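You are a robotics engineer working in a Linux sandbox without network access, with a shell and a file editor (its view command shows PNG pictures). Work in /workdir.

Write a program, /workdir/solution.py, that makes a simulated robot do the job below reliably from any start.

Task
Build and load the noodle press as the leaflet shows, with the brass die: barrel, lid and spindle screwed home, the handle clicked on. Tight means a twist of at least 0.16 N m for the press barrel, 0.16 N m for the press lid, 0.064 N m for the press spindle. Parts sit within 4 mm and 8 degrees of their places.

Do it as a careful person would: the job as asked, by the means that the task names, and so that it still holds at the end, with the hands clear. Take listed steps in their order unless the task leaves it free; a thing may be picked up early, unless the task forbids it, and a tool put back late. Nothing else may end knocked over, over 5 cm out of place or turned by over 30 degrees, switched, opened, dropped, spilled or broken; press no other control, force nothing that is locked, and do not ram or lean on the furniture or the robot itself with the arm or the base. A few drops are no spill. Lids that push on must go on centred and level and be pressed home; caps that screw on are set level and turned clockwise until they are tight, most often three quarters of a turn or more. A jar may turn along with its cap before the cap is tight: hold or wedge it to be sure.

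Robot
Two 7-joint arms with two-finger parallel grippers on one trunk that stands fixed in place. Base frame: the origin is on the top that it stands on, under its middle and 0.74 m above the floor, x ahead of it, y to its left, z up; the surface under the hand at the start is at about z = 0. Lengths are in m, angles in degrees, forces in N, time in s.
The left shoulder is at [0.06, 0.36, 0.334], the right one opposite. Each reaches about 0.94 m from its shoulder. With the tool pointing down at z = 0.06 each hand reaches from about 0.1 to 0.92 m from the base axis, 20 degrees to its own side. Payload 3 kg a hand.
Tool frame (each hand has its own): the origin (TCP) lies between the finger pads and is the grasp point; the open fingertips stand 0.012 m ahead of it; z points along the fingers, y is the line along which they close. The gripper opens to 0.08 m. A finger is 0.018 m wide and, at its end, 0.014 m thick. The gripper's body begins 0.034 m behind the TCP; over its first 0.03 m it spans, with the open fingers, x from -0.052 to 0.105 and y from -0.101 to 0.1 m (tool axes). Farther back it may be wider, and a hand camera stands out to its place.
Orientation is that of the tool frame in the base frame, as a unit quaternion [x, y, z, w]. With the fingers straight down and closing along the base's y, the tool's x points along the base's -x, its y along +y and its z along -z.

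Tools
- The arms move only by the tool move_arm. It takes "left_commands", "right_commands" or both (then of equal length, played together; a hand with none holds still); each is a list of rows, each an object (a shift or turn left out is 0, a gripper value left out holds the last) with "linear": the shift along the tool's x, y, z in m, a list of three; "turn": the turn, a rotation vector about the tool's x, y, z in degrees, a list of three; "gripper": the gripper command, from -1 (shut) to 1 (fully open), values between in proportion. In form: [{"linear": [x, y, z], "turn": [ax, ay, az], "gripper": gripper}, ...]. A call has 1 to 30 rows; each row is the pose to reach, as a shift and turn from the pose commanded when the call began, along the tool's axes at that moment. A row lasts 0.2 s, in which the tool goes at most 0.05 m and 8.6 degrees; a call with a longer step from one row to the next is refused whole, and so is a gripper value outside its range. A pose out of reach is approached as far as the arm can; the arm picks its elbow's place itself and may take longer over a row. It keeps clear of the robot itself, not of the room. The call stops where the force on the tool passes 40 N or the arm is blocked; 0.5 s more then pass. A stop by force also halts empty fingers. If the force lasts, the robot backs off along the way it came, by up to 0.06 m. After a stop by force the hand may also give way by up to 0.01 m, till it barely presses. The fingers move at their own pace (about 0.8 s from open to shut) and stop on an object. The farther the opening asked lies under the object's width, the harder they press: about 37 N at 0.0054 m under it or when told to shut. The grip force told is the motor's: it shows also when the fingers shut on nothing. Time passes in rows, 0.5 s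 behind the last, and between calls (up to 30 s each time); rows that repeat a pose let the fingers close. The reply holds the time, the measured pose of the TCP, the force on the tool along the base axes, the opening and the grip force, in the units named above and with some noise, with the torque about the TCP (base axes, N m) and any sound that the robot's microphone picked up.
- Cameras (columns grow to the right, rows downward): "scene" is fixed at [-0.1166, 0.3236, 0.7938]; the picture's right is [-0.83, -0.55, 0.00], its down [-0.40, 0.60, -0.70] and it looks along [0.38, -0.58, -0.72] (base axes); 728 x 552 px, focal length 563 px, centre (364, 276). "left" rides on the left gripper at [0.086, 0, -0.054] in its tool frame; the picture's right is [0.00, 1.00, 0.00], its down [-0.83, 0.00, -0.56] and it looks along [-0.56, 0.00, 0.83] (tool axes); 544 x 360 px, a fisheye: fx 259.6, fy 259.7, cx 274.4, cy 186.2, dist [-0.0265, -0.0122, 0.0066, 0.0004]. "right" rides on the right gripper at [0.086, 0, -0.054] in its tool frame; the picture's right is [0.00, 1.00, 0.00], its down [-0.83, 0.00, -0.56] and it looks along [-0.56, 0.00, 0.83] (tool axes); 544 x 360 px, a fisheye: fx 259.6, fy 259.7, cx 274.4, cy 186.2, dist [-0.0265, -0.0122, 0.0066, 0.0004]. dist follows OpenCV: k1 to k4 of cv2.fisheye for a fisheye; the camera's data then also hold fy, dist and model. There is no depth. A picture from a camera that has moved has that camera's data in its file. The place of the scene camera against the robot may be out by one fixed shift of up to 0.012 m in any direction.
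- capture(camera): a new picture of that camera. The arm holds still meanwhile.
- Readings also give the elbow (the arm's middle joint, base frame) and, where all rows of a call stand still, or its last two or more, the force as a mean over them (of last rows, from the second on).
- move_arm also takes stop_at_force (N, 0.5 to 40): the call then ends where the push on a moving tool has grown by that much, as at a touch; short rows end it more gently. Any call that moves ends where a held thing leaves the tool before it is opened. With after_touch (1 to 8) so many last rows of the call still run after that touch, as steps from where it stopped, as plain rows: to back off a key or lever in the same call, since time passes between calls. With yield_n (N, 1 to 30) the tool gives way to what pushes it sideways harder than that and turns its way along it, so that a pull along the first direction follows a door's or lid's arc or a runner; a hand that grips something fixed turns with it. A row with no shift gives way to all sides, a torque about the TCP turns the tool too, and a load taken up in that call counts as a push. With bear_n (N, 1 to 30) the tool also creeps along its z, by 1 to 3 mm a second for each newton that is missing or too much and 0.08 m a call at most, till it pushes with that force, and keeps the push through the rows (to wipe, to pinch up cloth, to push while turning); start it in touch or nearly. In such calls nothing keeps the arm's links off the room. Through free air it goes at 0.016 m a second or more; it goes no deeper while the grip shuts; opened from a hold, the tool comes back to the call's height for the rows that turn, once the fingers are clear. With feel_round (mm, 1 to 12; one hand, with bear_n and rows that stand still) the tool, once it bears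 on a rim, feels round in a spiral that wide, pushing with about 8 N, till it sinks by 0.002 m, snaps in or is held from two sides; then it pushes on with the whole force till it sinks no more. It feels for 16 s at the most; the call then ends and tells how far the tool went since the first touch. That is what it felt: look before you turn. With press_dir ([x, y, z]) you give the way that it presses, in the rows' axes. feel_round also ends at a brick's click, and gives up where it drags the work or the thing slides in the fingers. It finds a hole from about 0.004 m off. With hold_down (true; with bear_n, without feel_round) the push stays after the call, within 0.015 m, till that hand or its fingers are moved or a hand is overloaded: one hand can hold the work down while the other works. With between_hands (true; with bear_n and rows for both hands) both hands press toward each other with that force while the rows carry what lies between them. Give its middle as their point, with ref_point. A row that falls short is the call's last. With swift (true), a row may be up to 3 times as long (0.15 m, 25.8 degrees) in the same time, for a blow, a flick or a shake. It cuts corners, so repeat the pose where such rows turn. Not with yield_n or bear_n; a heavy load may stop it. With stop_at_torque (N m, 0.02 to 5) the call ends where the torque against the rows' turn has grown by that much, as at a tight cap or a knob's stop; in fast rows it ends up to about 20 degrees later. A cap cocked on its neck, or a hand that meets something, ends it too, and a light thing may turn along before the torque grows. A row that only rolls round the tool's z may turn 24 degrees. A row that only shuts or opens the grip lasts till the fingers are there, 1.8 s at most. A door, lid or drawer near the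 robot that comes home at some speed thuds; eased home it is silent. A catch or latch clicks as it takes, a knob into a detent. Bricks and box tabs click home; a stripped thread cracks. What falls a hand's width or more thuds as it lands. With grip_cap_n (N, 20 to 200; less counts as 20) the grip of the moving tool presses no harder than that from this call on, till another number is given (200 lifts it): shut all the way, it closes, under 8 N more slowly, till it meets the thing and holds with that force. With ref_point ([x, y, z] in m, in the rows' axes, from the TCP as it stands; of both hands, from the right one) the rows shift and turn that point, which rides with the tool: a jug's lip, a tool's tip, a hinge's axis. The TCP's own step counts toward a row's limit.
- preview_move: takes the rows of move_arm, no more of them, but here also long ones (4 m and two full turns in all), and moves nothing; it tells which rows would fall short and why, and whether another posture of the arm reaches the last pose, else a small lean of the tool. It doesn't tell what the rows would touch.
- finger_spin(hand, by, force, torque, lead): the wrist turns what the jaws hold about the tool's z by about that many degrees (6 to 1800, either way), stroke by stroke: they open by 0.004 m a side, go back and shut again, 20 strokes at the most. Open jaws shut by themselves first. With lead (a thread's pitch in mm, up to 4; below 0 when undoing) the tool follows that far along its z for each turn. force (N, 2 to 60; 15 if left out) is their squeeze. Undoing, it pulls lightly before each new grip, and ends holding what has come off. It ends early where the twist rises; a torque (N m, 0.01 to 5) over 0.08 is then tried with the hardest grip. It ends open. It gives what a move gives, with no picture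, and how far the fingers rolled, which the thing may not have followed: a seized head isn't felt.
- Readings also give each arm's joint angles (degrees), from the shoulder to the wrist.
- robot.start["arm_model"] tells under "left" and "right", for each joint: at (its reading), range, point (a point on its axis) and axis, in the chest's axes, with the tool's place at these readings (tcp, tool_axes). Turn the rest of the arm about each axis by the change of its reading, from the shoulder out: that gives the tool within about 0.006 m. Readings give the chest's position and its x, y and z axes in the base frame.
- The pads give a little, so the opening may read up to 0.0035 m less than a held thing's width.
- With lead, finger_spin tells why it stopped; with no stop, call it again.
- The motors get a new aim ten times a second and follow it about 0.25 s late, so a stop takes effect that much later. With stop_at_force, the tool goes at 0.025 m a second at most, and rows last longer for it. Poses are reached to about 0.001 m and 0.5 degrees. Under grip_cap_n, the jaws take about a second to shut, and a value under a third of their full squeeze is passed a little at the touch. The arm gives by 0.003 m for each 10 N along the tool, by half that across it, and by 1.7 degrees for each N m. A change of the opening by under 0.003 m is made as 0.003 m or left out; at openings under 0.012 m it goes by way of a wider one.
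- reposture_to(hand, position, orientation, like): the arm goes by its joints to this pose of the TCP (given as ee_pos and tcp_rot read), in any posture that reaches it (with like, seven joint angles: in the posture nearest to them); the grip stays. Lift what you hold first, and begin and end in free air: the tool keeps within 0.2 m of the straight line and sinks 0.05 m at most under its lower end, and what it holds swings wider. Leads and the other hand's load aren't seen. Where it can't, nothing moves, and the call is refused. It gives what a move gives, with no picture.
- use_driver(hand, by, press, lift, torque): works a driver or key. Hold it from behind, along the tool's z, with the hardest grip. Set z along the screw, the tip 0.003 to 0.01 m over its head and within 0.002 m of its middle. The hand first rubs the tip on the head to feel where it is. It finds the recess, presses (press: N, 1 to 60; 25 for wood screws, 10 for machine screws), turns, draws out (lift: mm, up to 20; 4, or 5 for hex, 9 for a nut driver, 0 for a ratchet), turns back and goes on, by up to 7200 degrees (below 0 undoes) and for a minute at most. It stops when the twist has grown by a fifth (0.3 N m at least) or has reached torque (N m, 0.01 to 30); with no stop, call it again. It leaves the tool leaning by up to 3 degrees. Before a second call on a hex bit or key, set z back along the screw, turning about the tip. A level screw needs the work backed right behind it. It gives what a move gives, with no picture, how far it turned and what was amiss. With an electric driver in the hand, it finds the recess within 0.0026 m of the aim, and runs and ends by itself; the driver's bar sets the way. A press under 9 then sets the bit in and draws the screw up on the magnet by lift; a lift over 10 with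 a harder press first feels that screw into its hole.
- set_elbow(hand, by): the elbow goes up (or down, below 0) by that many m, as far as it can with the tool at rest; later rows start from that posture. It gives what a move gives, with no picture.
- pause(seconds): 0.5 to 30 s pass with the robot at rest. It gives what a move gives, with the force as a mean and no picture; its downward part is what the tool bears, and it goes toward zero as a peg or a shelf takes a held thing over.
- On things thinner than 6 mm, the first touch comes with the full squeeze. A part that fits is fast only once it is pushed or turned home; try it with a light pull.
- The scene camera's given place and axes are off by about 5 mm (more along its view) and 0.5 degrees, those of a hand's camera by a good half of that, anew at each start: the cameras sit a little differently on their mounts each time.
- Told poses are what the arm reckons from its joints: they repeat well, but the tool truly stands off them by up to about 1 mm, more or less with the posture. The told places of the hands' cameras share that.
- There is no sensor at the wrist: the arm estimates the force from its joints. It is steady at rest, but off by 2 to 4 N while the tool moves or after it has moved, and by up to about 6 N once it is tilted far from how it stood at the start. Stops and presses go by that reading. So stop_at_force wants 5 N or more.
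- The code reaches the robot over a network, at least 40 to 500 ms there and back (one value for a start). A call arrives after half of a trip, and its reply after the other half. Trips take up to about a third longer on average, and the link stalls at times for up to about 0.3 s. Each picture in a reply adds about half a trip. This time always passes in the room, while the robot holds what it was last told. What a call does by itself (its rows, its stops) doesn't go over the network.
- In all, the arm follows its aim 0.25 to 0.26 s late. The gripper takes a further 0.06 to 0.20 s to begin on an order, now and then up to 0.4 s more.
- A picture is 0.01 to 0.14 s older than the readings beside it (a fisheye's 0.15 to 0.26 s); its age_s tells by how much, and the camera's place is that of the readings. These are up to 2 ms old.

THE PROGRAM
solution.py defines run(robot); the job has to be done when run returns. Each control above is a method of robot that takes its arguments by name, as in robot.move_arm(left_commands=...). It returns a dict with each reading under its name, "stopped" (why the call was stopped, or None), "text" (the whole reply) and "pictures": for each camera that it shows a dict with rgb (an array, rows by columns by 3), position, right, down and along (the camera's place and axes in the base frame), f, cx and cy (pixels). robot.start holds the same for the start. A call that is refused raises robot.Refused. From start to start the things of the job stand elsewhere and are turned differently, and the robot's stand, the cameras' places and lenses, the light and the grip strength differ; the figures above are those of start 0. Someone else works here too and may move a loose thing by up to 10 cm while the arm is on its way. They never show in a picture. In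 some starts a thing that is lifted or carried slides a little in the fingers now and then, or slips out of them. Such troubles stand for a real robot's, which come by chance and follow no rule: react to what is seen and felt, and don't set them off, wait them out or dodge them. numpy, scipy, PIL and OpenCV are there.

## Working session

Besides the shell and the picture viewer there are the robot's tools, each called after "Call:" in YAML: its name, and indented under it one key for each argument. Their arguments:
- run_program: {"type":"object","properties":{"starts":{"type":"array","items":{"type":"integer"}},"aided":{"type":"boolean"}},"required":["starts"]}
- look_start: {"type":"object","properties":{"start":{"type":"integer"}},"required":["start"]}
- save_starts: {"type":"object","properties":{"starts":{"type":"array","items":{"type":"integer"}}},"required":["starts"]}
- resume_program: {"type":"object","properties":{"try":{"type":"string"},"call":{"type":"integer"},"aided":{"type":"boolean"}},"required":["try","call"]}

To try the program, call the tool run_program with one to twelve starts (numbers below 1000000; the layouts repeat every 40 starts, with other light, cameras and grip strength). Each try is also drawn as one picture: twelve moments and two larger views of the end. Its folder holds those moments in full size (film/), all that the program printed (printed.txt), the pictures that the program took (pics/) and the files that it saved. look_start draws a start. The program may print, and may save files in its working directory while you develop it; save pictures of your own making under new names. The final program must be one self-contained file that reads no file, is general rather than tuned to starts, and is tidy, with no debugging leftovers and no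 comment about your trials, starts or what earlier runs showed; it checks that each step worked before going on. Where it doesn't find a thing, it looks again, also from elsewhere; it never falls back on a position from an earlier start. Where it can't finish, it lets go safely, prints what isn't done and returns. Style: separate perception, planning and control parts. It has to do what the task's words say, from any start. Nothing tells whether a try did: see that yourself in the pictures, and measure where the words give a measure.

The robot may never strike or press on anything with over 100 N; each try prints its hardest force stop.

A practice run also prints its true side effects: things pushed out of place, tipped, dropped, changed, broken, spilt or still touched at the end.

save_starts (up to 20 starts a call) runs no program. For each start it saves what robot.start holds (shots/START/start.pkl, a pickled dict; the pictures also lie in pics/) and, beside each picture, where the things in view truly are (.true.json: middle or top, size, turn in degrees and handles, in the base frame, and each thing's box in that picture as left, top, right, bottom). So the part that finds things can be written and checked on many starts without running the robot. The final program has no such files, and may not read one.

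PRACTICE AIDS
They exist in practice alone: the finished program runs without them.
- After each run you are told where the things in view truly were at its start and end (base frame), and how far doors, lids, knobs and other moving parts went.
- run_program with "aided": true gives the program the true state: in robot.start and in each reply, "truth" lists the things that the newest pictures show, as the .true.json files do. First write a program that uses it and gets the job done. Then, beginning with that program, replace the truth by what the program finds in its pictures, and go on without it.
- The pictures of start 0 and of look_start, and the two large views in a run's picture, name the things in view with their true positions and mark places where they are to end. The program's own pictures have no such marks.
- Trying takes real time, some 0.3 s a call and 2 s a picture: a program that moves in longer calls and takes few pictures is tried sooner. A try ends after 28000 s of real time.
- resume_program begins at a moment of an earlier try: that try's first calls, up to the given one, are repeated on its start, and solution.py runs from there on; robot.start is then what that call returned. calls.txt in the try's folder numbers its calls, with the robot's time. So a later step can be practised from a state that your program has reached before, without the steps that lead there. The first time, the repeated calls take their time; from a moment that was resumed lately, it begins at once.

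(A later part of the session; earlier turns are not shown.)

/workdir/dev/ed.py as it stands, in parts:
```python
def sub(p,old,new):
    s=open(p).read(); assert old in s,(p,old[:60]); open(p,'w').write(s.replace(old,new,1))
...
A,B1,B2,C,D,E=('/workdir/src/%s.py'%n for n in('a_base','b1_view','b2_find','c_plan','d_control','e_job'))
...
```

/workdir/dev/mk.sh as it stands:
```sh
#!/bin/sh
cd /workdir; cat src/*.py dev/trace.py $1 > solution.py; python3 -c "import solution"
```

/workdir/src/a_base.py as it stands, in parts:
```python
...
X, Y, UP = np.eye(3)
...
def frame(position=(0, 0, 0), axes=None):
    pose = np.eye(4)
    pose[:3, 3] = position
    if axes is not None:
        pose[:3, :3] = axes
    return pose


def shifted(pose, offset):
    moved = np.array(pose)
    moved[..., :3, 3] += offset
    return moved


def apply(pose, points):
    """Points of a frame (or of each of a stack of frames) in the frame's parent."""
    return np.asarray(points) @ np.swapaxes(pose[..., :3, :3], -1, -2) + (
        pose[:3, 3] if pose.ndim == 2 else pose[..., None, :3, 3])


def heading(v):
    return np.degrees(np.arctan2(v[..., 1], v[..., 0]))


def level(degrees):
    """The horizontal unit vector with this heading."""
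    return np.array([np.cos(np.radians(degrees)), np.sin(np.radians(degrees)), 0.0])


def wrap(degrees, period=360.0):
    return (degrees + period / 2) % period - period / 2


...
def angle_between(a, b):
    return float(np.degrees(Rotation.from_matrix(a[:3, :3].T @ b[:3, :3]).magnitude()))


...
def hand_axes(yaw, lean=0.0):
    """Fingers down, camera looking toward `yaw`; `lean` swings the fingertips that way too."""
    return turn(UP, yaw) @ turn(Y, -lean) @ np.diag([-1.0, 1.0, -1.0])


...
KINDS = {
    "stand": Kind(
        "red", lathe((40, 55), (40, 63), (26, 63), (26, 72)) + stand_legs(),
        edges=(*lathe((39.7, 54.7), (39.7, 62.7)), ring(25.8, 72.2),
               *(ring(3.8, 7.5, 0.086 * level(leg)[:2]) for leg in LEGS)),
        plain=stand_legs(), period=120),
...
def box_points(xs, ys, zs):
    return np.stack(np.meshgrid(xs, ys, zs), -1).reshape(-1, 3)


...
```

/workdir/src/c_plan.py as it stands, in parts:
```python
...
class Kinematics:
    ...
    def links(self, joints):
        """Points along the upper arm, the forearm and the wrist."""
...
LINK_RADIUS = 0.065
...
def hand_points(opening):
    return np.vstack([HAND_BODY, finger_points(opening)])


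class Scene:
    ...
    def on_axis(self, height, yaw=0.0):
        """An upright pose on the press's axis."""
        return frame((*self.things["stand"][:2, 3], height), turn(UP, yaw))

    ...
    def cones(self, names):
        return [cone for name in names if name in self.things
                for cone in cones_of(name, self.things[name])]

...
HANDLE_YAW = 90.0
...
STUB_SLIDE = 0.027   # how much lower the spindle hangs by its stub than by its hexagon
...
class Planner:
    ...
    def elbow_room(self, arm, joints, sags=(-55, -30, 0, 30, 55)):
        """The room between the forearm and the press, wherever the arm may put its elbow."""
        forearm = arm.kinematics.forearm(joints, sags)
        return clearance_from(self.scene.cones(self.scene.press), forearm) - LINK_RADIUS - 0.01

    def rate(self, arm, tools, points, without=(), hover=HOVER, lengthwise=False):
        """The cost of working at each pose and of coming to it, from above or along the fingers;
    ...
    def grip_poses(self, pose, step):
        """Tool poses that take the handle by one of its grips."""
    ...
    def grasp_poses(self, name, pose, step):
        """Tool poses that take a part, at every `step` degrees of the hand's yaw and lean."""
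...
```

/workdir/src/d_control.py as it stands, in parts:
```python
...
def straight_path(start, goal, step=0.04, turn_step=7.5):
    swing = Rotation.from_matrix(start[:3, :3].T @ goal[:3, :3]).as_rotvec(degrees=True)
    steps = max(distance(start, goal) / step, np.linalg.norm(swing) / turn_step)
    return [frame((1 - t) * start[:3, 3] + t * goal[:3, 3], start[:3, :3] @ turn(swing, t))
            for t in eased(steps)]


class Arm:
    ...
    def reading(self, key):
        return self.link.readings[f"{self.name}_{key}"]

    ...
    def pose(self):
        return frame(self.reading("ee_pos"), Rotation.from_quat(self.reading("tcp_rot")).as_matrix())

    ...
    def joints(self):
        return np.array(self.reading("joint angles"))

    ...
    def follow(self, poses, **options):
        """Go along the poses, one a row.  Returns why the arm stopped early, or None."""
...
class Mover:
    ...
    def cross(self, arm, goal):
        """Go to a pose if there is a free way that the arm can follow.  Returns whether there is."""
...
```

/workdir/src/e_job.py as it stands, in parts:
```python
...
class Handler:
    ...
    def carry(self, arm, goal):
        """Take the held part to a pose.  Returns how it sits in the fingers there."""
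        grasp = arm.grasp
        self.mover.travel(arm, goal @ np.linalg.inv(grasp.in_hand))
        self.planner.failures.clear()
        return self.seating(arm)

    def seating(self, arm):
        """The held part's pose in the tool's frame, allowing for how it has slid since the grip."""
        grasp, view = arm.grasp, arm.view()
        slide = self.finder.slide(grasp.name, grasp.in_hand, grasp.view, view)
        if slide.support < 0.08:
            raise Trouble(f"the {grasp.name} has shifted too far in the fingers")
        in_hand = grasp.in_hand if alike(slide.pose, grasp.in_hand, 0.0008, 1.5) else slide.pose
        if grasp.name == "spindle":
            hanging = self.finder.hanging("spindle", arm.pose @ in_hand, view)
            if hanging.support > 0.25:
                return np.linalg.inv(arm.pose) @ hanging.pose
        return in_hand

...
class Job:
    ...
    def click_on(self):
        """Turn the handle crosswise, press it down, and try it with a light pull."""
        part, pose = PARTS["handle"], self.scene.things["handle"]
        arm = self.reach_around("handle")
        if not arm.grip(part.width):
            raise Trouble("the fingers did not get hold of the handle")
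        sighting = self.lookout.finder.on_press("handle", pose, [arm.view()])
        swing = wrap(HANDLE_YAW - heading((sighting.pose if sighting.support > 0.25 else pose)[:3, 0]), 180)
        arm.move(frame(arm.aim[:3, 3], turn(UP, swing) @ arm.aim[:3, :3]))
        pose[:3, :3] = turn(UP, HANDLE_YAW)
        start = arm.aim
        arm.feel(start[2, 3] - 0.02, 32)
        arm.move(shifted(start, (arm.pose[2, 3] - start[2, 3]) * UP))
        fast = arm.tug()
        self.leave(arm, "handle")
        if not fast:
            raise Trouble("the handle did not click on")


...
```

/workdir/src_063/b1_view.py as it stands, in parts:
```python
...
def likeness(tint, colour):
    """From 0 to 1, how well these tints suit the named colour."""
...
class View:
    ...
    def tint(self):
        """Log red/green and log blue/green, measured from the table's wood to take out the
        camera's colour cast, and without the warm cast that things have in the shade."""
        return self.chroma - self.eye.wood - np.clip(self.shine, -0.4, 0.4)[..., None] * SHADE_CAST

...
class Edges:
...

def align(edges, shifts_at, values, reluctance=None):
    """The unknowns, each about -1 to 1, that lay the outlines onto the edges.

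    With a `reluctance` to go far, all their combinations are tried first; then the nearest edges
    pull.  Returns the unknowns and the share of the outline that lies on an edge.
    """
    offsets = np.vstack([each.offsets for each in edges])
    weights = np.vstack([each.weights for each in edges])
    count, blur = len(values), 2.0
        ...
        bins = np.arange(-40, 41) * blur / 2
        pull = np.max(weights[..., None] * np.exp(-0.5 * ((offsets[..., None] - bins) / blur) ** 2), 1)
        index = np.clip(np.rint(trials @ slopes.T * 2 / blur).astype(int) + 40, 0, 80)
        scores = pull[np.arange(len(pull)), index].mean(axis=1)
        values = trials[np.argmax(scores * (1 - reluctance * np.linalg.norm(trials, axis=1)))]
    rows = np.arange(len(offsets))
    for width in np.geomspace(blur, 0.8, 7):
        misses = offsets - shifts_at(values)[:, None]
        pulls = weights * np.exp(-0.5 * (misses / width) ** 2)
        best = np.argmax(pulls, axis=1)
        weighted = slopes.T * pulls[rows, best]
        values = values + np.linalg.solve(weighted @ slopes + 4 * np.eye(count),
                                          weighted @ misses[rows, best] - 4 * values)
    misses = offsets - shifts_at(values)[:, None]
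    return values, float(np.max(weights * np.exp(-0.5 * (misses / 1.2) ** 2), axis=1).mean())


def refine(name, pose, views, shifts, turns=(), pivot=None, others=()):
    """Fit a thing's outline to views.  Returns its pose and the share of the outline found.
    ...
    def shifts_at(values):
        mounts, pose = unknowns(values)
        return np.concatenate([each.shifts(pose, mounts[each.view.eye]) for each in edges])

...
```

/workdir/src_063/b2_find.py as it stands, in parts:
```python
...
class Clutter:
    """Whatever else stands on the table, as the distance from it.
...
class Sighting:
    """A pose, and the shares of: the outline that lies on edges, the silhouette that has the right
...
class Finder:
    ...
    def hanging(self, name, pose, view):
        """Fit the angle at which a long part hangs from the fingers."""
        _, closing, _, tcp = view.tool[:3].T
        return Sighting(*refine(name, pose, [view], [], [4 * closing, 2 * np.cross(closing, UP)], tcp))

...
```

```bash
cd /workdir && sed -n 321,620p src/c_plan.py
```

```text
    def viewpoint(self, arm, target, reach, yaw, lean=0.0, spread=180):
        """The fit pose nearest to this yaw and lean whose camera sees `target` from `reach` away."""
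        choices = np.array([(swing, tip) for swing in range(-spread, spread + 1, 15)
                            for tip in (0, -15, 15, -30, 30)])
        tools = np.array([frame(target, hand_axes(yaw + swing, lean + tip))
                          @ frame(-CAMERA_PLACE - reach * CAMERA_SIGHT) for swing, tip in choices])
        costs = self.rate(arm, tools, hand_points(arm.gap), hover=0.01)
        costs += np.abs(choices) @ (1 / 60, 1 / 12)
        return tools[np.argmin(costs)] if np.isfinite(costs.min()) else None

    def grip_poses(self, pose, step):
        """Tool poses that take the handle by one of its grips."""
        bar, rolls, leans = pose[:3, 0], (0, 10, -10), range(-40, 41, step + 5)
        if pose[2, 2] < -0.7:
            rolls, leans = (0,), (30, -30, 42, -42)
        return [frame(apply(pose, (along, 0, 0.0125)),
                      turn(bar, roll) @ hand_axes(heading(way * bar), lean))
                for along in (0.03, -0.03, 0.06, -0.06) for way in (1, -1)
                for roll in rolls for lean in leans]

    def grasp_poses(self, name, pose, step):
        """Tool poses that take a part, at every `step` degrees of the hand's yaw and lean."""
        part, axis = PARTS[name], pose[:3, 2]
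        leans = np.arange(-60, 61, step)
        if abs(axis[2]) < 0.7:
            return [frame(apply(pose, along * UP) + lift * UP, hand_axes(heading(axis) + flip, lean))
                    for along in part.middles for flip in (0, 180) for lean in leans
                    for lift in {0, 0.008 * propped(name, pose)}]
        yaws = {"handle": (0, 180), "spindle": range(0, 360, 60)}.get(name, np.arange(0, 360, step))
        poses = []
        for lean in leans[np.abs(leans) <= 45]:
            dip = apply(frame(axes=hand_axes(0, lean)), finger_points(0))[:, 2].min()
            along = part.bare - dip if axis[2] > 0 else min(0.014, KINDS[name].height / 2)
            poses += [frame(apply(pose, along * UP), hand_axes(heading(pose[:3, 0]) + yaw, lean))
                      for yaw in yaws]
        return poses

    def grasps(self, name, pose, step=15, spares=(0.018, 0.010), by_grip=False):
        """The fit grasps on a part at `pose`: the best of each style, the best first."""
        by_grip = name == "handle" and (by_grip or pose[2, 2] < 0.7)
        found, width = [], GRIP_WIDTH if by_grip else PARTS[name].width
        for spare in spares:
            opening = min(width + spare, 0.08)
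            tools = np.array(self.grip_poses(pose, step) if by_grip else self.grasp_poses(name, pose, step))
            lowest = apply(tools, finger_points(opening))[..., 2].min(axis=1)
            tools[:, 2, 3] += np.maximum(0.0025 - lowest, 0)
            tools = tools[clearance_from(cones_of(name, pose), apply(tools, HAND_BODY)) > 0.001]
            doubts = [self.doubt(tool) + 50 * by_grip * distance(tool, pose) for tool in tools]
            for arm in self.arms:
                costs = self.rate(arm, tools, hand_points(opening), (name,)) + 0.012 / spare + doubts
                found += [Grasp(arm, name, tool, np.linalg.inv(tool) @ pose, width, opening, cost)
                          for tool, cost in zip(tools, costs) if np.isfinite(cost)]
        styles = {}
        for grasp in sorted(found, key=lambda grasp: grasp.cost):
            styles.setdefault(grasp.style, grasp)
        return list(styles.values())

    def seat(self, grasp):
        """The best pose on the press for a part that is held this way, and its cost."""
        name, part, yaws = grasp.name, PARTS[grasp.name], np.arange(0, 360, 15)
        poses = np.array([self.scene.on_axis(part.seat, yaw) for yaw in yaws])
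        tools = poses @ np.linalg.inv(grasp.in_hand)
        costs = self.rate(grasp.arm, tools, hand_points(grasp.width + 0.012), [*self.scene.press, name],
                          hover=part.rim - part.seat + 0.03)
        press = self.scene.cones(self.scene.press)
        costs[clearance_from(press, apply(tools, finger_points(grasp.width))) < 0.0002] = np.inf
        costs[clearance_from(press, apply(tools, HAND_BODY)) < 0.005] = np.inf
        if name == "spindle":
            costs = np.max([np.roll(costs, ahead) for ahead in range(STARTING_TURN // 15 + 2)], 0)
        if name == "handle":
            costs += np.abs(wrap(yaws - HANDLE_YAW, 180)) / 30
        return poses[np.argmin(costs)], costs.min()

    def from_above(self, name, arms):
        """An arm and an upright tool pose for it that takes a part where it sits on the press."""
        pose = self.scene.things[name]
        height = max(pose[2, 3], PARTS[name].rim - 0.04) + PARTS[name].bare + FINGERTIP
        yaws = heading(pose[:3, 0]) + np.arange(0, 360, 180 if name == "handle" else 15)
        choices = []
        for rank, arm in enumerate(arms):
            tools = np.array([frame(self.scene.on_axis(height)[:3, 3], hand_axes(yaw)) for yaw in yaws])
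            costs = self.rate(arm, tools, hand_points(0.08), self.scene.press, hover=0.05)
            costs += 0.5 * rank + np.array([angle_between(tool, arm.aim) for tool in tools]) / 1000
            choices.append((costs.min(), rank, arm, tools[np.argmin(costs)]))
        cost, _, arm, tool = min(choices)
        if not np.isfinite(cost):
            raise Trouble(f"neither hand gets at the {name} on the press")
        return arm, tool

    def straight_to_press(self, grasps):
        """The best transfer with one of these grasps that ends on the press, or None."""
        best, least = None, np.inf
        for grasp in grasps:
            if grasp.steady and grasp.cost + 0.8 < least:
                goal, cost = self.seat(grasp)
                if grasp.cost + cost < least:
                    best, least = Transfer(grasp, goal), grasp.cost + cost
        return best

    def spots(self, name, near, count=8):
        """Places on the bare table with much room around them, the best first."""
        places = box_points(np.arange(0.16, 0.56, 0.02), np.arange(-0.5, 0.51, 0.02), (0.008,))
        places = places[self.scene.clutter.bare(places)]
        room = self.scene.clearance(places[:, None], (name,))
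        merit = np.where(room > 0.045, np.minimum(room, 0.13), -np.inf)
        merit -= 0.04 * np.linalg.norm(places - near, axis=1)
        chosen = []
        while len(chosen) < count and np.isfinite(merit.max()):
            chosen.append(places[np.argmax(merit)])
            merit[np.linalg.norm(places - chosen[-1], axis=1) < 0.09] = -np.inf
        return chosen

    def attitudes(self, grasp):
        """Ways to tip the held part and let go, each as: how many quarter turns from upright it
        then rests, its axes when let go, its axes at rest, and a cost."""
        name, pose = grasp.name, grasp.tool @ grasp.in_hand
        if name == "handle" and pose[2, 2] < -0.7:   # it goes end over end, and topples at the last
            for swing in (105, -105, 115, -115, 125, -125):
                held, settled = (turn(pose[:3, 1], angle) @ pose[:3, :3] for angle in (swing, 180))
                yield 0, held, settled, (180 - abs(swing)) / 15
            return
        pivot = pose[:3, 0] if name == "handle" else grasp.tool[:3, 1]
        now = np.degrees(np.arctan2(np.cross(UP, pose[:3, 2]) @ pivot, pose[2, 2]))
        for rest in KINDS[name].rests:
            wobble = PARTS[name].wobble if rest == 0 or name == "handle" else 6
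            for angle in {wrap(rest), wrap(-rest)}:
                swing = wrap(angle - now)
                if abs(swing) < 100 and rest < abs(now) + 20:
                    for short in np.unique(np.linspace(0, wobble * (abs(swing) > 45), 4)):
                        yield (round(rest / 90), turn(pivot, swing - np.sign(swing) * short)
                               @ pose[:3, :3], turn(pivot, swing) @ pose[:3, :3], short / 15)

    def lay_downs(self, grasp, spots):
        """Fit ways to set the held part on these spots, each as: its quarter turns from upright,
        a cost, its pose when let go, and its pose at rest."""
        name, yaws, ways = grasp.name, range(0, 360, 30), []
        points = np.vstack([hand_points(grasp.opening), apply(grasp.in_hand, surface_of(name))])
        for quarters, held, settled, penalty in self.attitudes(grasp):
            poses = np.array([on_table(name, turn(UP, yaw) @ held, spot)
                              for spot in spots for yaw in yaws])
            tools = poses @ np.linalg.inv(grasp.in_hand)
            drop = max(0.003 - apply(tools[0], hand_points(grasp.opening))[:, 2].min(), 0)
            if drop > 0.0006 * PARTS[name].wobble:
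                continue
            costs = self.rate(grasp.arm, shifted(tools, (drop + 0.002) * UP), points, (name,))
            for index, row in enumerate(costs.reshape(len(spots), -1)):
                pose = shifted(poses[index * len(yaws) + np.argmin(row)], drop * UP)
                rest = on_table(name, pose[:3, :3] @ held.T @ settled, spots[index])
                ways.append((quarters, row.min() + penalty + 100 * drop + 0.1 * index, pose, rest))
        return sorted((way for way in ways if np.isfinite(way[1])), key=lambda way: way[:2])

    def way_down(self, grasp):
        """Where to lay a long part that can't be stood up again, foot first, to take it anew."""
        name, arm = grasp.name, grasp.arm
        slanted = [hand_axes(yaw, lean) @ grasp.in_hand[:3, :3]
                   for yaw in range(0, 360, 30) for lean in range(-60, 61, 15)]
        poses = np.array([on_table(name, axes, spot) for spot in self.spots(name, arm.aim[:3, 3])
                          for axes in slanted if 0 < axes[2, 2] < 0.6]).reshape(-1, 4, 4)
        tools = shifted(poses @ np.linalg.inv(grasp.in_hand), 0.002 * UP)
        costs = self.rate(arm, tools, *self.burden(arm)) if len(tools) else []
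        ways = [Transfer(grasp, poses[index], resting(
                    name, KINDS[name].rests[0], heading(poses[index, :3, 2]) + 90,
                    middle_of(name, poses[index])))
                for index in np.argsort(costs)[:16] if np.isfinite(costs[index])]
        if not ways:
            raise Trouble(f"there is no place to lay the {name} down")
        return next((way for way in ways if self.straight_to_press(
            self.grasps(name, way.rest, spares=(0.018,)))), ways[0])

    def sweeps(self, name, shifts, without=()):
        """Which of these shifts a part can make from where it is without running into anything."""
        skin = apply(self.scene.things[name], surface_of(name))
        stages = np.linspace(0 * shifts, shifts, 9)[:, :, None]
        room = self.scene.clearance(skin + stages, (name, *without), guarded=False)
        return np.all(room > np.minimum(room[0] - 0.003, 0.002), axis=0)

    def transfer(self, name):
        """The next move that brings a part on toward the press, or None if it can't be taken."""
        pose = self.scene.things[name]
        if pose[2, 3] < 0.05 and not self.sweeps(name, 0.1 * UP[None], ("block", "saucer"))[0]:
            return None
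        spots = self.spots(name, pose[:3, 3])
        passes = [{}, {"step": 5, "spares": (0.007,)}]
        for options in passes + [{"step": 5, "spares": (0.01,), "by_grip": True}] * (name == "handle"):
            grasps = self.grasps(name, pose, **options)
            direct = self.straight_to_press(grasps)
            if direct:
                return direct
            ways = [(quarters, grasp.cost + cost, Transfer(grasp, goal, rest))
                    for grasp in grasps[:16]
                    for quarters, cost, goal, rest in self.lay_downs(grasp, spots)[:6]]
            for quarters, _, transfer in sorted(ways, key=lambda way: way[:2])[:12]:
                if 0 < quarters < round(tilt_of(pose) / 90) or self.straight_to_press(
                        self.grasps(name, transfer.rest, spares=(0.018,))):
                    return transfer
        return None

    def shoves(self, name, shift):
        """Yields each arm's best way to give a part this shift, with its cost."""
        pose, way = self.scene.things[name], unit(shift)
        skin, points = apply(pose, surface_of(name)), hand_points(self.SHOVE_OPENING)
        top = np.append(middle_of(name, pose)[:2], skin[:, 2].max())
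        swings, leans = box_points(range(0, 360, 30), (0, 20, -20, 35, -35, 46, -50, 55), (0,))[:, :2].T
        above = np.array([frame(top, hand_axes(heading(way) + swing, lean)) @ frame(-FINGERTIP * UP)
                          for swing, lean in zip(swings, leans)])
        fingers = apply(above, finger_points(self.SHOVE_OPENING))
        above[:, 2, 3] += top[2] - fingers[..., 2].min(axis=1)
        backward = (skin @ way).min() - (fingers @ way).max(axis=1) - 0.006
        behind = shifted(above, np.outer(backward, way) - 0.6 * top[2] * UP)
        askew = 0.7 * (swings % 180 > 0) + 0.8 * (swings % 90 > 0)
        in_the_way = clearance_from(cones_of(name, pose), apply(behind, points)) < 0.003
        rolls = 45 < tilt_of(pose) < 135 and abs(way @ pose[:3, 2]) < 0.95
        tools = np.concatenate([behind, above])
        doubts = np.concatenate([np.where(in_the_way, np.inf, askew), askew + (9 if rolls else 2)])
        for arm in self.arms:
            costs = doubts + sum(self.rate(arm, shifted(tools, share * shift), points, (name,),
                                           lengthwise=True) for share in (0, 0.5, 1)) / 1.5
            best = np.argmin(costs)
            yield costs[best], Shove(arm, tools[best], shift, best >= len(behind))

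    def shove(self, name):
        """How to get a hemmed-in part into the open, in a way that has not been tried here."""
        pose = self.scene.things[name]
        lengthwise = heading(pose[:3, 2 if tilt_of(pose) > 45 else 0])
        shifts = np.array([reach * level(lengthwise + swing)
                           for swing in range(0, 360, 30) for reach in (0.035, 0.065, 0.1)])
        shifts = shifts[self.sweeps(name, shifts)]
        attempts = [frame(pose[:3, 3], turn(UP, heading(shift))) for shift in shifts]
        outlooks = []
        for shift, attempt in zip(shifts, attempts):
            after = shifted(pose, shift)
            room = self.scene.clearance(apply(after, surface_of(name)), (name,))
            grasps = self.grasps(name, after, spares=(0.018,))
            outlooks.append((grasps[0].cost if grasps else 10) - 30 * min(room, 0.05)
                            + 2 * self.doubt(attempt))
        best, least = None, np.inf
        for index in np.argsort(outlooks):
            if outlooks[index] + 2 < least:
                for cost, shove in self.shoves(name, shifts[index]):
                    if outlooks[index] + cost < least:
                        best, least = (shove, attempts[index]), outlooks[index] + cost
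        if best is None:
            raise Trouble(f"the {name} can't be taken where it lies")
        self.failures.append(best[1])
        return best[0]

    def ascent(self, arm, pose, slants):
        """The postures on a straight way up from a pose, at each of HEIGHTS or as high as the arm
        gets.  The way slants out toward the open, by the first of `slants` that gets it up."""
        rises = np.maximum(self.HEIGHTS - pose[2, 3], 0)[:, None]
        outward = unit(np.append(self.OPEN * (1, arm.side) - pose[:2, 3], 0))
        best, highest = None, -np.inf
        for slant in slants:
            tools = shifted(np.tile(pose, (len(rises), 1, 1)), rises * (UP + slant * outward))
            joints, margin = arm.kinematics.solve(tools)
            room, _ = self.room(arm, tools, joints, *self.burden(arm))
            free = np.cumprod((margin > 1) & (room > min(room[0] - 0.001, self.LEAST_ROOM))).sum()
            if free and tools[free - 1, 2, 3] > highest + 0.03:
                best, highest = joints[np.minimum(np.arange(len(joints)), free - 1)], tools[free - 1, 2, 3]
            if highest > 0.24:
                break
        return best

    def route(self, arm, goal, slants):
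        """Up, across and down to `goal`, as low as is safe: the postures that begin and end the
        way across, or None if there is no free way."""
        firsts, lasts = self.ascent(arm, arm.aim, slants), self.ascent(arm, goal, slants)
        if lasts is None:
            return None
        if firsts is None or np.abs(firsts[0] - arm.joints)[[4, 6]].max() > 150:
            firsts = [arm.joints] * len(lasts)
        best, most = None, -np.inf
        for first, last in zip(firsts[::3], lasts[::3]):
            joints = np.linspace(first, last, 24)
            room = np.min([*self.room(arm, arm.kinematics.tools(joints), joints, *self.burden(arm)),
                           self.elbow_room(arm, joints)], axis=0)
            wanted = min(0.03, room[0] - 0.002, room[-1] - 0.002)
            score = min(room.min() - wanted, 0) + min(room.min() - 0.02, 0)
            if score > most + 1e-4 and room.min() > min(room[0] - 0.001, self.LEAST_ROOM):
                best, most = (first, last), score
            if score == 0:
                break
        return best

    def staging(self, arm, pose):
        """A pose high up in the open, if possible near this one and turned like it."""
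        places = np.linspace((*pose[:2, 3], 0.4), (*self.OPEN * (1, arm.side), 0.4), 5)
        tools = np.array([frame(place, axes) for axes in (pose[:3, :3], hand_axes(0)) for place in places])
        costs = self.rate(arm, tools, *self.burden(arm), hover=0.0)
        return tools[np.argmin(costs + np.arange(len(tools)) / 5)]
```

```bash
cd /workdir && cp -r src src_069 && awk 'length>100{print FILENAME":"FNR": "length}' src/*.py | wc -l; awk 'length>104{print FILENAME":"FNR": "length}' src/*.py | wc -l;  awk 'length>100{print FILENAME":"FNR":"$0}' src/*.py | cut -c5-; python3 -m pyflakes --version; python3 -m pycodestyle --version; python3 -m black --version
```

```text
33
7
b1_view.py:105:    return cv2.remap(image, grid, None, cv2.INTER_LINEAR).reshape(pixels.shape[:-1] + image.shape[2:])
b1_view.py:171:        own = np.max([likeness(tint, each) for each in colours] or [np.ones(tint.shape[:-1])], axis=0)
b1_view.py:177:        offsets = steps[5:-5] + 0.25 * (before - after) / np.minimum(before - 2 * peak + after, -1e-9)
b1_view.py:200:    slopes = np.stack([shifts_at(values + 0.01 * way) - shifts_at(values) for way in np.eye(count)], 1) * 100
b1_view.py:206:        pull = np.max(weights[..., None] * np.exp(-0.5 * ((offsets[..., None] - bins) / blur) ** 2), 1)
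b2_find.py:165:        return ndimage.map_coordinates(layer, ((points - self.corner) / self.CELL)[:, :2].T, order=0)
b2_find.py:264:        """Colour can mislead on a shiny part: around doubtful sightings, try it at every heading."""
b2_find.py:279:                 for sighting in sightings if abs(sighting.pose[2, 2]) < 0.1 for rest in (60, 74, 106)]
b2_find.py:299:        others = self.scene.cones(other for other in self.scene.things if other not in (name, carrier))
b2_find.py:339:        return Sighting(*refine(name, pose, [view], [], [4 * closing, 2 * np.cross(closing, UP)], tcp))
c_plan.py:93:        """How wide of the other arm's shoulder the wrist passes on its way up from these postures."""
c_plan.py:287:        return (np.min([hand, rest - LINK_RADIUS + 0.02, self.elbow_room(arm, joints, (0,))], axis=0),
c_plan.py:312:                    + np.abs(wrist + 45) / 500 + np.maximum(elbow - 145, 0) / 50 + lean * (1 + lean))
c_plan.py:323:        """The fit pose nearest to this yaw and lean whose camera sees `target` from `reach` away."""
c_plan.py:347:            return [frame(apply(pose, along * UP) + lift * UP, hand_axes(heading(axis) + flip, lean))
c_plan.py:365:            tools = np.array(self.grip_poses(pose, step) if by_grip else self.grasp_poses(name, pose, step))
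c_plan.py:371:                costs = self.rate(arm, tools, hand_points(opening), (name,)) + 0.012 / spare + doubts
c_plan.py:384:        costs = self.rate(grasp.arm, tools, hand_points(grasp.width + 0.012), [*self.scene.press, name],
c_plan.py:402:            tools = np.array([frame(self.scene.on_axis(height)[:3, 3], hand_axes(yaw)) for yaw in yaws])
c_plan.py:505:        for options in passes + [{"step": 5, "spares": (0.01,), "by_grip": True}] * (name == "handle"):
c_plan.py:524:        swings, leans = box_points(range(0, 360, 30), (0, 20, -20, 35, -35, 46, -50, 55), (0,))[:, :2].T
c_plan.py:580:                best, highest = joints[np.minimum(np.arange(len(joints)), free - 1)], tools[free - 1, 2, 3]
c_plan.py:609:        tools = np.array([frame(place, axes) for axes in (pose[:3, :3], hand_axes(0)) for place in places])
d_control.py:58:        return frame(self.reading("ee_pos"), Rotation.from_quat(self.reading("tcp_rot")).as_matrix())
d_control.py:163:        """Go slowly to a pose, unless the hand meets something firm.  Returns whether it got there."""
d_control.py:304:                yield [*straight_path(arm.aim, swing[0]), *swing[1:]], straight_path(swing[-1], goal)
d_control.py:307:        """Go to a pose if there is a free way that the arm can follow.  Returns whether there is."""
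d_control.py:323:                arm.follow(straight_path(arm.aim, shifted(arm.aim, 0.1 * way), 0.02), stop_at_force=15)
e_job.py:59:        self.scene.clutter = Clutter(chart, self.scene.fixed + self.scene.guards + self.scene.cones(KINDS))
e_job.py:143:        """Whether the hand's camera shows a tall part leaning where it has been set on the press."""
e_job.py:159:    OFFSETS = [np.zeros(3)] + [radius * level(first + angle) for radius, first in ((0.0018, 0), (0.0032, 30))
e_job.py:281:        in_hand = self.carry(arm, shifted(goal, (depth + 0.02 + STUB_SLIDE * (name == "spindle")) * UP))
e_job.py:465:        swing = wrap(HANDLE_YAW - heading((sighting.pose if sighting.support > 0.25 else pose)[:3, 0]), 180)
python3.13: No module named pyflakes
python3.13: No module named pycodestyle
python3.13: No module named black
```

```bash
cd /workdir && cat dev/ed.py && cat > /tmp/e1.py <<'EOF'
exec(open('/workdir/dev/ed.py').read())
sub(B1,'''    return cv2.remap(image, grid, None, cv2.INTER_LINEAR).reshape(pixels.shape[:-1] + image.shape[2:])
''','''    values = cv2.remap(image, grid, None, cv2.INTER_LINEAR)
    return values.reshape(pixels.shape[:-1] + image.shape[2:])
''')
sub(B1,'''        own = np.max([likeness(tint, each) for each in colours] or [np.ones(tint.shape[:-1])], axis=0)
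''','''        own = np.max([likeness(tint, each) for each in colours] or [np.ones(tint.shape[:-1])], 0)
''')
sub(B1,'''        offsets = steps[5:-5] + 0.25 * (before - after) / np.minimum(before - 2 * peak + after, -1e-9)
''','''        bend = np.minimum(before - 2 * peak + after, -1e-9)
        offsets = steps[5:-5] + 0.25 * (before - after) / bend
''')
sub(B1,'''    slopes = np.stack([shifts_at(values + 0.01 * way) - shifts_at(values) for way in np.eye(count)], 1) * 100
''','''    slopes = 100 * np.stack([shifts_at(values + 0.01 * way) - shifts_at(values)
                             for way in np.eye(count)], axis=1)
''')
sub(B1,'''        pull = np.max(weights[..., None] * np.exp(-0.5 * ((offsets[..., None] - bins) / blur) ** 2), 1)
''','''        pull = np.max(weights[..., None] * bell(offsets[..., None] - bins, blur), axis=1)
''')
sub(B1,'''weights * np.exp(-0.5 * (misses / width) ** 2)''','''weights * bell(misses, width)''')
sub(B1,'''weights * np.exp(-0.5 * (misses / 1.2) ** 2)''','''weights * bell(misses, 1.2)''')
sub(B1,'''def align(edges,''','''def bell(misses, width):
    return np.exp(-0.5 * (misses / width) ** 2)


def align(edges,''')
sub(B2,'''        return ndimage.map_coordinates(layer, ((points - self.corner) / self.CELL)[:, :2].T, order=0)
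''','''        cells = (points - self.corner) / self.CELL
        return ndimage.map_coordinates(layer, cells[:, :2].T, order=0)
''')
sub(B2,'''Colour can mislead on a shiny part: around doubtful sightings, try it at every heading.''','''Colour misleads on a shiny part: around doubtful sightings, try it at every heading.''')
sub(B2,'''                 for sighting in sightings if abs(sighting.pose[2, 2]) < 0.1 for rest in (60, 74, 106)]
''','''                 for sighting in sightings if abs(sighting.pose[2, 2]) < 0.1
                 for rest in (60, 74, 106)]
''')
sub(B2,'''        others = self.scene.cones(other for other in self.scene.things if other not in (name, carrier))
''','''        others = self.scene.cones(self.scene.things.keys() - {name, carrier})
''')
sub(B2,'''        return Sighting(*refine(name, pose, [view], [], [4 * closing, 2 * np.cross(closing, UP)], tcp))
''','''        turns = [4 * closing, 2 * np.cross(closing, UP)]
        return Sighting(*refine(name, pose, [view], [], turns, tcp))
''')
sub(C,'''"""How wide of the other arm's shoulder the wrist passes on its way up from these postures."""''','''"""How wide of the other shoulder the wrist passes on its way up from these postures."""''')
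sub(C,'''        return (np.min([hand, rest - LINK_RADIUS + 0.02, self.elbow_room(arm, joints, (0,))], axis=0),
                np.minimum(points[..., 2].min(axis=1), links[..., 2].min(axis=1) - LINK_RADIUS))
''','''        elbow = self.elbow_room(arm, joints, (0,))
        return (np.min([hand, rest - LINK_RADIUS + 0.02, elbow], axis=0),
                np.minimum(points[..., 2].min(axis=1), links[..., 2].min(axis=1) - LINK_RADIUS))
''')
sub(C,'''                    + np.abs(wrist + 45) / 500 + np.maximum(elbow - 145, 0) / 50 + lean * (1 + lean))
''','''                    + np.abs(wrist + 45) / 500 + np.maximum(elbow - 145, 0) / 50)
            cost += lean * (1 + lean)
''')
sub(C,'''"""The fit pose nearest to this yaw and lean whose camera sees `target` from `reach` away."""''','''"""The fit pose nearest to this yaw and lean whose camera has `target` `reach` ahead."""''')
sub(C,'''            return [frame(apply(pose, along * UP) + lift * UP, hand_axes(heading(axis) + flip, lean))
''','''            return [frame(apply(pose, along * UP) + lift * UP,
                          hand_axes(heading(axis) + flip, lean))
''')
sub(C,'''            tools = np.array(self.grip_poses(pose, step) if by_grip else self.grasp_poses(name, pose, step))
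''','''            tools = np.array(self.grip_poses(pose, step) if by_grip
                             else self.grasp_poses(name, pose, step))
''')
sub(C,'''                costs = self.rate(arm, tools, hand_points(opening), (name,)) + 0.012 / spare + doubts
''','''                costs = self.rate(arm, tools, hand_points(opening), (name,))
                costs = costs + 0.012 / spare + doubts
''')
sub(C,'''        costs = self.rate(grasp.arm, tools, hand_points(grasp.width + 0.012), [*self.scene.press, name],
                          hover=part.rim - part.seat + 0.03)
''','''        costs = self.rate(grasp.arm, tools, hand_points(grasp.width + 0.012),
                          [*self.scene.press, name], hover=part.rim - part.seat + 0.03)
''')
sub(C,'''        choices = []
        for rank, arm in enumerate(arms):
            tools = np.array([frame(self.scene.on_axis(height)[:3, 3], hand_axes(yaw)) for yaw in yaws])
''','''        place = self.scene.on_axis(height)[:3, 3]
        tools, choices = np.array([frame(place, hand_axes(yaw)) for yaw in yaws]), []
        for rank, arm in enumerate(arms):
''')
sub(C,'''        for options in passes + [{"step": 5, "spares": (0.01,), "by_grip": True}] * (name == "handle"):
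''','''        if name == "handle":
            passes.append({"step": 5, "spares": (0.01,), "by_grip": True})
        for options in passes:
''')
sub(C,'''        swings, leans = box_points(range(0, 360, 30), (0, 20, -20, 35, -35, 46, -50, 55), (0,))[:, :2].T
''','''        swings, leans, _ = box_points(range(0, 360, 30), (0, 20, -20, 35, -35, 46, -50, 55), (0,)).T
''')
sub(C,'''                best, highest = joints[np.minimum(np.arange(len(joints)), free - 1)], tools[free - 1, 2, 3]
''','''                best = joints[np.minimum(np.arange(len(joints)), free - 1)]
                highest = tools[free - 1, 2, 3]
''')
sub(C,'''        tools = np.array([frame(place, axes) for axes in (pose[:3, :3], hand_axes(0)) for place in places])
''','''        tools = np.array([frame(place, axes)
                          for axes in (pose[:3, :3], hand_axes(0)) for place in places])
''')
sub(D,'''        return frame(self.reading("ee_pos"), Rotation.from_quat(self.reading("tcp_rot")).as_matrix())
''','''        axes = Rotation.from_quat(self.reading("tcp_rot")).as_matrix()
        return frame(self.reading("ee_pos"), axes)
''')
sub(D,'''"""Go slowly to a pose, unless the hand meets something firm.  Returns whether it got there."""''','''"""Go slowly to a pose, unless something firm stops it.  Returns whether it got there."""''')
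sub(D,'''                yield [*straight_path(arm.aim, swing[0]), *swing[1:]], straight_path(swing[-1], goal)
''','''                across = [*straight_path(arm.aim, swing[0]), *swing[1:]]
                yield across, straight_path(swing[-1], goal)
''')
sub(D,'''"""Go to a pose if there is a free way that the arm can follow.  Returns whether there is."""''','''"""Go to a pose by a free way that the arm can follow.  Returns whether there is one."""''')
sub(D,'''                arm.follow(straight_path(arm.aim, shifted(arm.aim, 0.1 * way), 0.02), stop_at_force=15)
''','''                arm.follow(straight_path(arm.aim, shifted(arm.aim, 0.1 * way), 0.02),
                           stop_at_force=15)
''')
sub(E,'''        self.scene.clutter = Clutter(chart, self.scene.fixed + self.scene.guards + self.scene.cones(KINDS))
''','''        known = self.scene.fixed + self.scene.guards + self.scene.cones(KINDS)
        self.scene.clutter = Clutter(chart, known)
''')
sub(E,'''"""Whether the hand's camera shows a tall part leaning where it has been set on the press."""''','''"""Whether the hand's camera shows a tall part leaning on its seat on the press."""''')
sub(E,'''    OFFSETS = [np.zeros(3)] + [radius * level(first + angle) for radius, first in ((0.0018, 0), (0.0032, 30))
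''','''    OFFSETS = [np.zeros(3)] + [radius * level(first + angle)
                               for radius, first in ((0.0018, 0), (0.0032, 30))
''')
sub(E,'''        in_hand = self.carry(arm, shifted(goal, (depth + 0.02 + STUB_SLIDE * (name == "spindle")) * UP))
''','''        headroom = 0.02 + (STUB_SLIDE if name == "spindle" else 0)
        in_hand = self.carry(arm, shifted(goal, (depth + headroom) * UP))
''')
sub(E,'''        swing = wrap(HANDLE_YAW - heading((sighting.pose if sighting.support > 0.25 else pose)[:3, 0]), 180)
''','''        bar = (sighting.pose if sighting.support > 0.25 else pose)[:3, 0]
        swing = wrap(HANDLE_YAW - heading(bar), 180)
''')
sub(E,'''            if hanging.support > 0.25:
''','''            if hanging.support > 0.25 and angle_between(hanging.pose, arm.pose @ in_hand) > 4.5:
''')
EOF
python3 /tmp/e1.py && awk 'length>100{print FILENAME":"FNR":"$0}' src/*.py; dev/mk.sh; cat dev/trace.py | head -80 | cut -c1-170
```

```text
def sub(p,old,new):
    s=open(p).read(); assert old in s,(p,old[:60]); open(p,'w').write(s.replace(old,new,1))
def suball(p,old,new):
    s=open(p).read(); assert old in s,(p,old[:60]); open(p,'w').write(s.replace(old,new))
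def between(p,a,b,new):
    s=open(p).read(); i=s.index(a); j=s.index(b,i) if b else len(s); open(p,'w').write(s[:i]+new+s[j:])
A,B1,B2,C,D,E=('/workdir/src/%s.py'%n for n in('a_base','b1_view','b2_find','c_plan','d_control','e_job'))
T='/workdir/dev/trace.py'


# ---- development trace (not part of the final program) ----
import pickle, time, functools, traceback
_NAMES={'brass vermicelli die':'die','rice dough roll':'dough','press piston':'piston','press barrel':'barrel','press lid':'lid','press spindle':'spindle','press handle':
_LOG=[]; _TRUE={}; _OUT=open('trace.txt','w'); _J={}
def _t(*a):
    print('%6.1f'%(_J['job'].link.readings['time_s'] if 'job' in _J else 0),*a,file=_OUT,flush=True)
def _r(v,k=1000,n=1): return np.round(np.asarray(v,float)*k,n).tolist()
def _err(name,pose):
    t=_TRUE.get(name)
    if t is None: return '(not in view)'
    return 'err %s tilt %.0f/%s'%(_r(middle_of(name,pose)-t['centre']),tilt_of(pose),t['tilt'])+(' yaw %.0f/%s'%(heading(pose[:3,0]),t['yaw']) if name in('handle','spindl
_call=Link.call
def _call2(self,tool,**kw):
    q0=self.readings.get(kw.get('hand','')+'_joint angles'); t0=self.readings['time_s']
    try: r=_call(self,tool,**kw)
    except Trouble as e:
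        _t('   REFUSED',str(e)[:150],_r(q0 or [],1,0),_r(kw.get('like',[]),1,0),_r(kw.get('position',[]),1,2)); raise
    if tool=='capture':
        _TRUE.clear()
        for t in r.get('truth') or []:
            if t['name'] in _NAMES: _TRUE[_NAMES[t['name']]]=t
        a=next(a for a in _J['job'].arms if a.name==kw['camera']); p=dict(r['pictures'][a.name]); rgb=p.pop('rgb')
        st=[f.name for f in traceback.extract_stack() if f.name in('sweep','calibrate','search','search_press','confirm','close_on','seating','at_home','askew','click_on'
        _LOG.append(dict(tag=(st[-1] if st else '?')+' '+_J.get('name',''),arm=a.name,pic=p,png=cv2.imencode('.png',rgb)[1],truth=r.get('truth'),tool=a.pose,gap=a.gap,joi
                         mount=a.eye.mount.copy(),wood=a.eye.wood.copy(),things={k:v.copy() for k,v in _J['job'].scene.things.items()},mounted=list(_J['job'].scene.press)
    elif (r.get('stopped') and 'as was asked' not in r['stopped']) or r.get('heard') or tool=='finger_spin':
        _t('  ',tool,(r.get('stopped') or '')[:(200 if 'feel_round' in kw else 75)],r.get('heard') or '',r.get('fingers rolled',''))
    elif tool=='set_elbow': _t('   elbow',_r(q0,1,0),'->',_r(r[kw['hand']+'_joint angles'],1,0))
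    elif tool=='reposture_to': _t('   reposture',kw['hand'],_r(kw['position'],1,2),'from',_r(q0,1,0),'to',_r(kw['like'],1,0),'got',_r(r[kw['hand']+'_joint angles'],1,0),'
    elif tool=='preview_move' and 'fall short' in r['text']: _t('   preview',r['text'][:330].replace('\n',' '))
    return r
Link.call=_call2
def _wrap(cls,fn,before=None,after=None):
    f=getattr(cls,fn)
    def g(self,*a,**k):
        if before: before(self,*a,**k)
        t0=time.process_time(); r=f(self,*a,**k); _J['cpu']=time.process_time()-t0
        if after: after(self,r,*a,**k)
        return r
    setattr(cls,fn,g)
_wrap(Job,'fit',lambda s,n:(_J.update(name=n),_t('FIT',n)))
_wrap(Job,'recover',lambda s,n:_t('RECOVER',n,_r(min(s.arms,key=lambda a:a.parked).pose[:3,3],1,3)))
_wrap(Lookout,'accept',None,lambda s,r,n,x:_t(' see',len(_LOG)-1,n,'%.2f'%x.score,r,_err(n,x.pose)) if _J.get('name') or not r else None)
_wrap(Lookout,'calibrate',None,lambda s,r:_t(' press',_r(s.scene.things['stand'][:3,3]),*[_r(a.eye.mount[:3,3]) for a in s.mover.arms]))
_wrap(Planner,'transfer',None,lambda s,r,n:_t(' plan',n,'NONE') if r is None else _t(' plan',n,r.grasp.arm.name,'press' if r.rest is None else 'table %s tilt %.0f'%(_r(r.
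def _fit(tag):
    def f(s,r,n,pose,v):
        v=v[0] if isinstance(v,list) else v
        d=np.linalg.inv(v.tool)
        _t(' '+tag,len(_LOG)-1,'%.2f/%.2f'%(r.support,r.fill),'moved',_r((d@r.pose-d@pose)[:3,3]),'%.1f deg'%angle_between(pose,r.pose),_err(n,r.pose),'gap %.4f'%v.gap,'(
    return f
_wrap(Finder,'leaning',None,lambda s,r,n,v:_t(' leaning',len(_LOG)-1,'%.2f'%r.support,'%.1f deg'%tilt_of(r.pose),_err(n,r.pose)))
for _n in('gripped','hanging','on_press'): _wrap(Finder,_n,None,_fit(_n))
_wrap(Finder,'slide',None,lambda s,r,n,h,a,b:_t(' slide',len(_LOG)-1,'%.2f'%r.support,_r((r.pose-h)[:3,3]),'%.1f deg'%angle_between(r.pose,h),_err(n,b.tool@r.pose),'(befo
_wrap(Finder,'loaded',None,lambda s,r,v:_t(' loaded',r))
_wrap(Planner,'shove',None,lambda s,r,n:_t(' shove',n,r.arm.name,'top' if r.on_top else 'push',_r(r.tool[:3,3]),_r(r.shift),'lean %.0f swing %.0f cpu %.1f'%(180-tilt_of(r
_wrap(Arm,'feel_round',lambda s,f:_J.update(p0=s.pose[:3,3]),lambda s,r,*a:_t('  round',_r(s.pose[:3,3]-_J['p0']),_r(s.pose[:3,3]),'part z %.4f'%(s.pose@s.grasp.in_hand)[
_wrap(Mover,'cross',None,lambda s,r,a,g:None if r else _t('  no cross',a.name,_r(a.aim[:3,3],1,2),_r(a.joints,1,0),'->',_r(g[:3,3],1,2),_r(a.kinematics.posture(g),1,0)))
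_wrap(Mover,'climb',lambda s,a:_t('  CLIMB',a.name,_r(a.aim[:3,3],1,2)))
_wrap(Arm,'wipe',None,lambda s,r,*a:_t('  wipe',_r(s.pose[:3,3]),_r(s.reading('force'),1)))
_wrap(Arm,'feel',None,lambda s,r,h,f,**k:_t('  feel',r,'to %.4f at'%h,_r(s.pose[:3,3]),'part z %.4f'%(s.pose@s.grasp.in_hand)[2,3] if s.grasp else '',_r(s.reading('force'
_wrap(Arm,'grip_softly',None,lambda s,r,w,q:_t('  soft',s.gap,s.reading('finger_force'),r,q))
_wrap(Arm,'grip',None,lambda s,r,w:_t('  grip',r,s.gap,s.reading('finger_force'),_r(s.pose[:3,3]),_r(s.reading('force'),1)) if not r else None)
_wrap(Arm,'orbit',None,lambda s,r,*a:_t('  orbit',_r((s.pose@s.grasp.in_hand)[:3,3]),_r(s.reading('force'),1)))
_wrap(Arm,'spin',None,lambda s,r,*a:_t('  spin',s.name,r,_r(s.pose[:3,3])))
_Tr=Trouble.__init__
Trouble.__init__=lambda s,m:(_Tr(s,m),_t('TROUBLE',m[:140]))[0]
def run(robot):
    _J['job']=Job(robot)
    try: _J['job'].run()
    finally:
        _t('END'); pickle.dump(_LOG,open('log.pkl','wb'))
```

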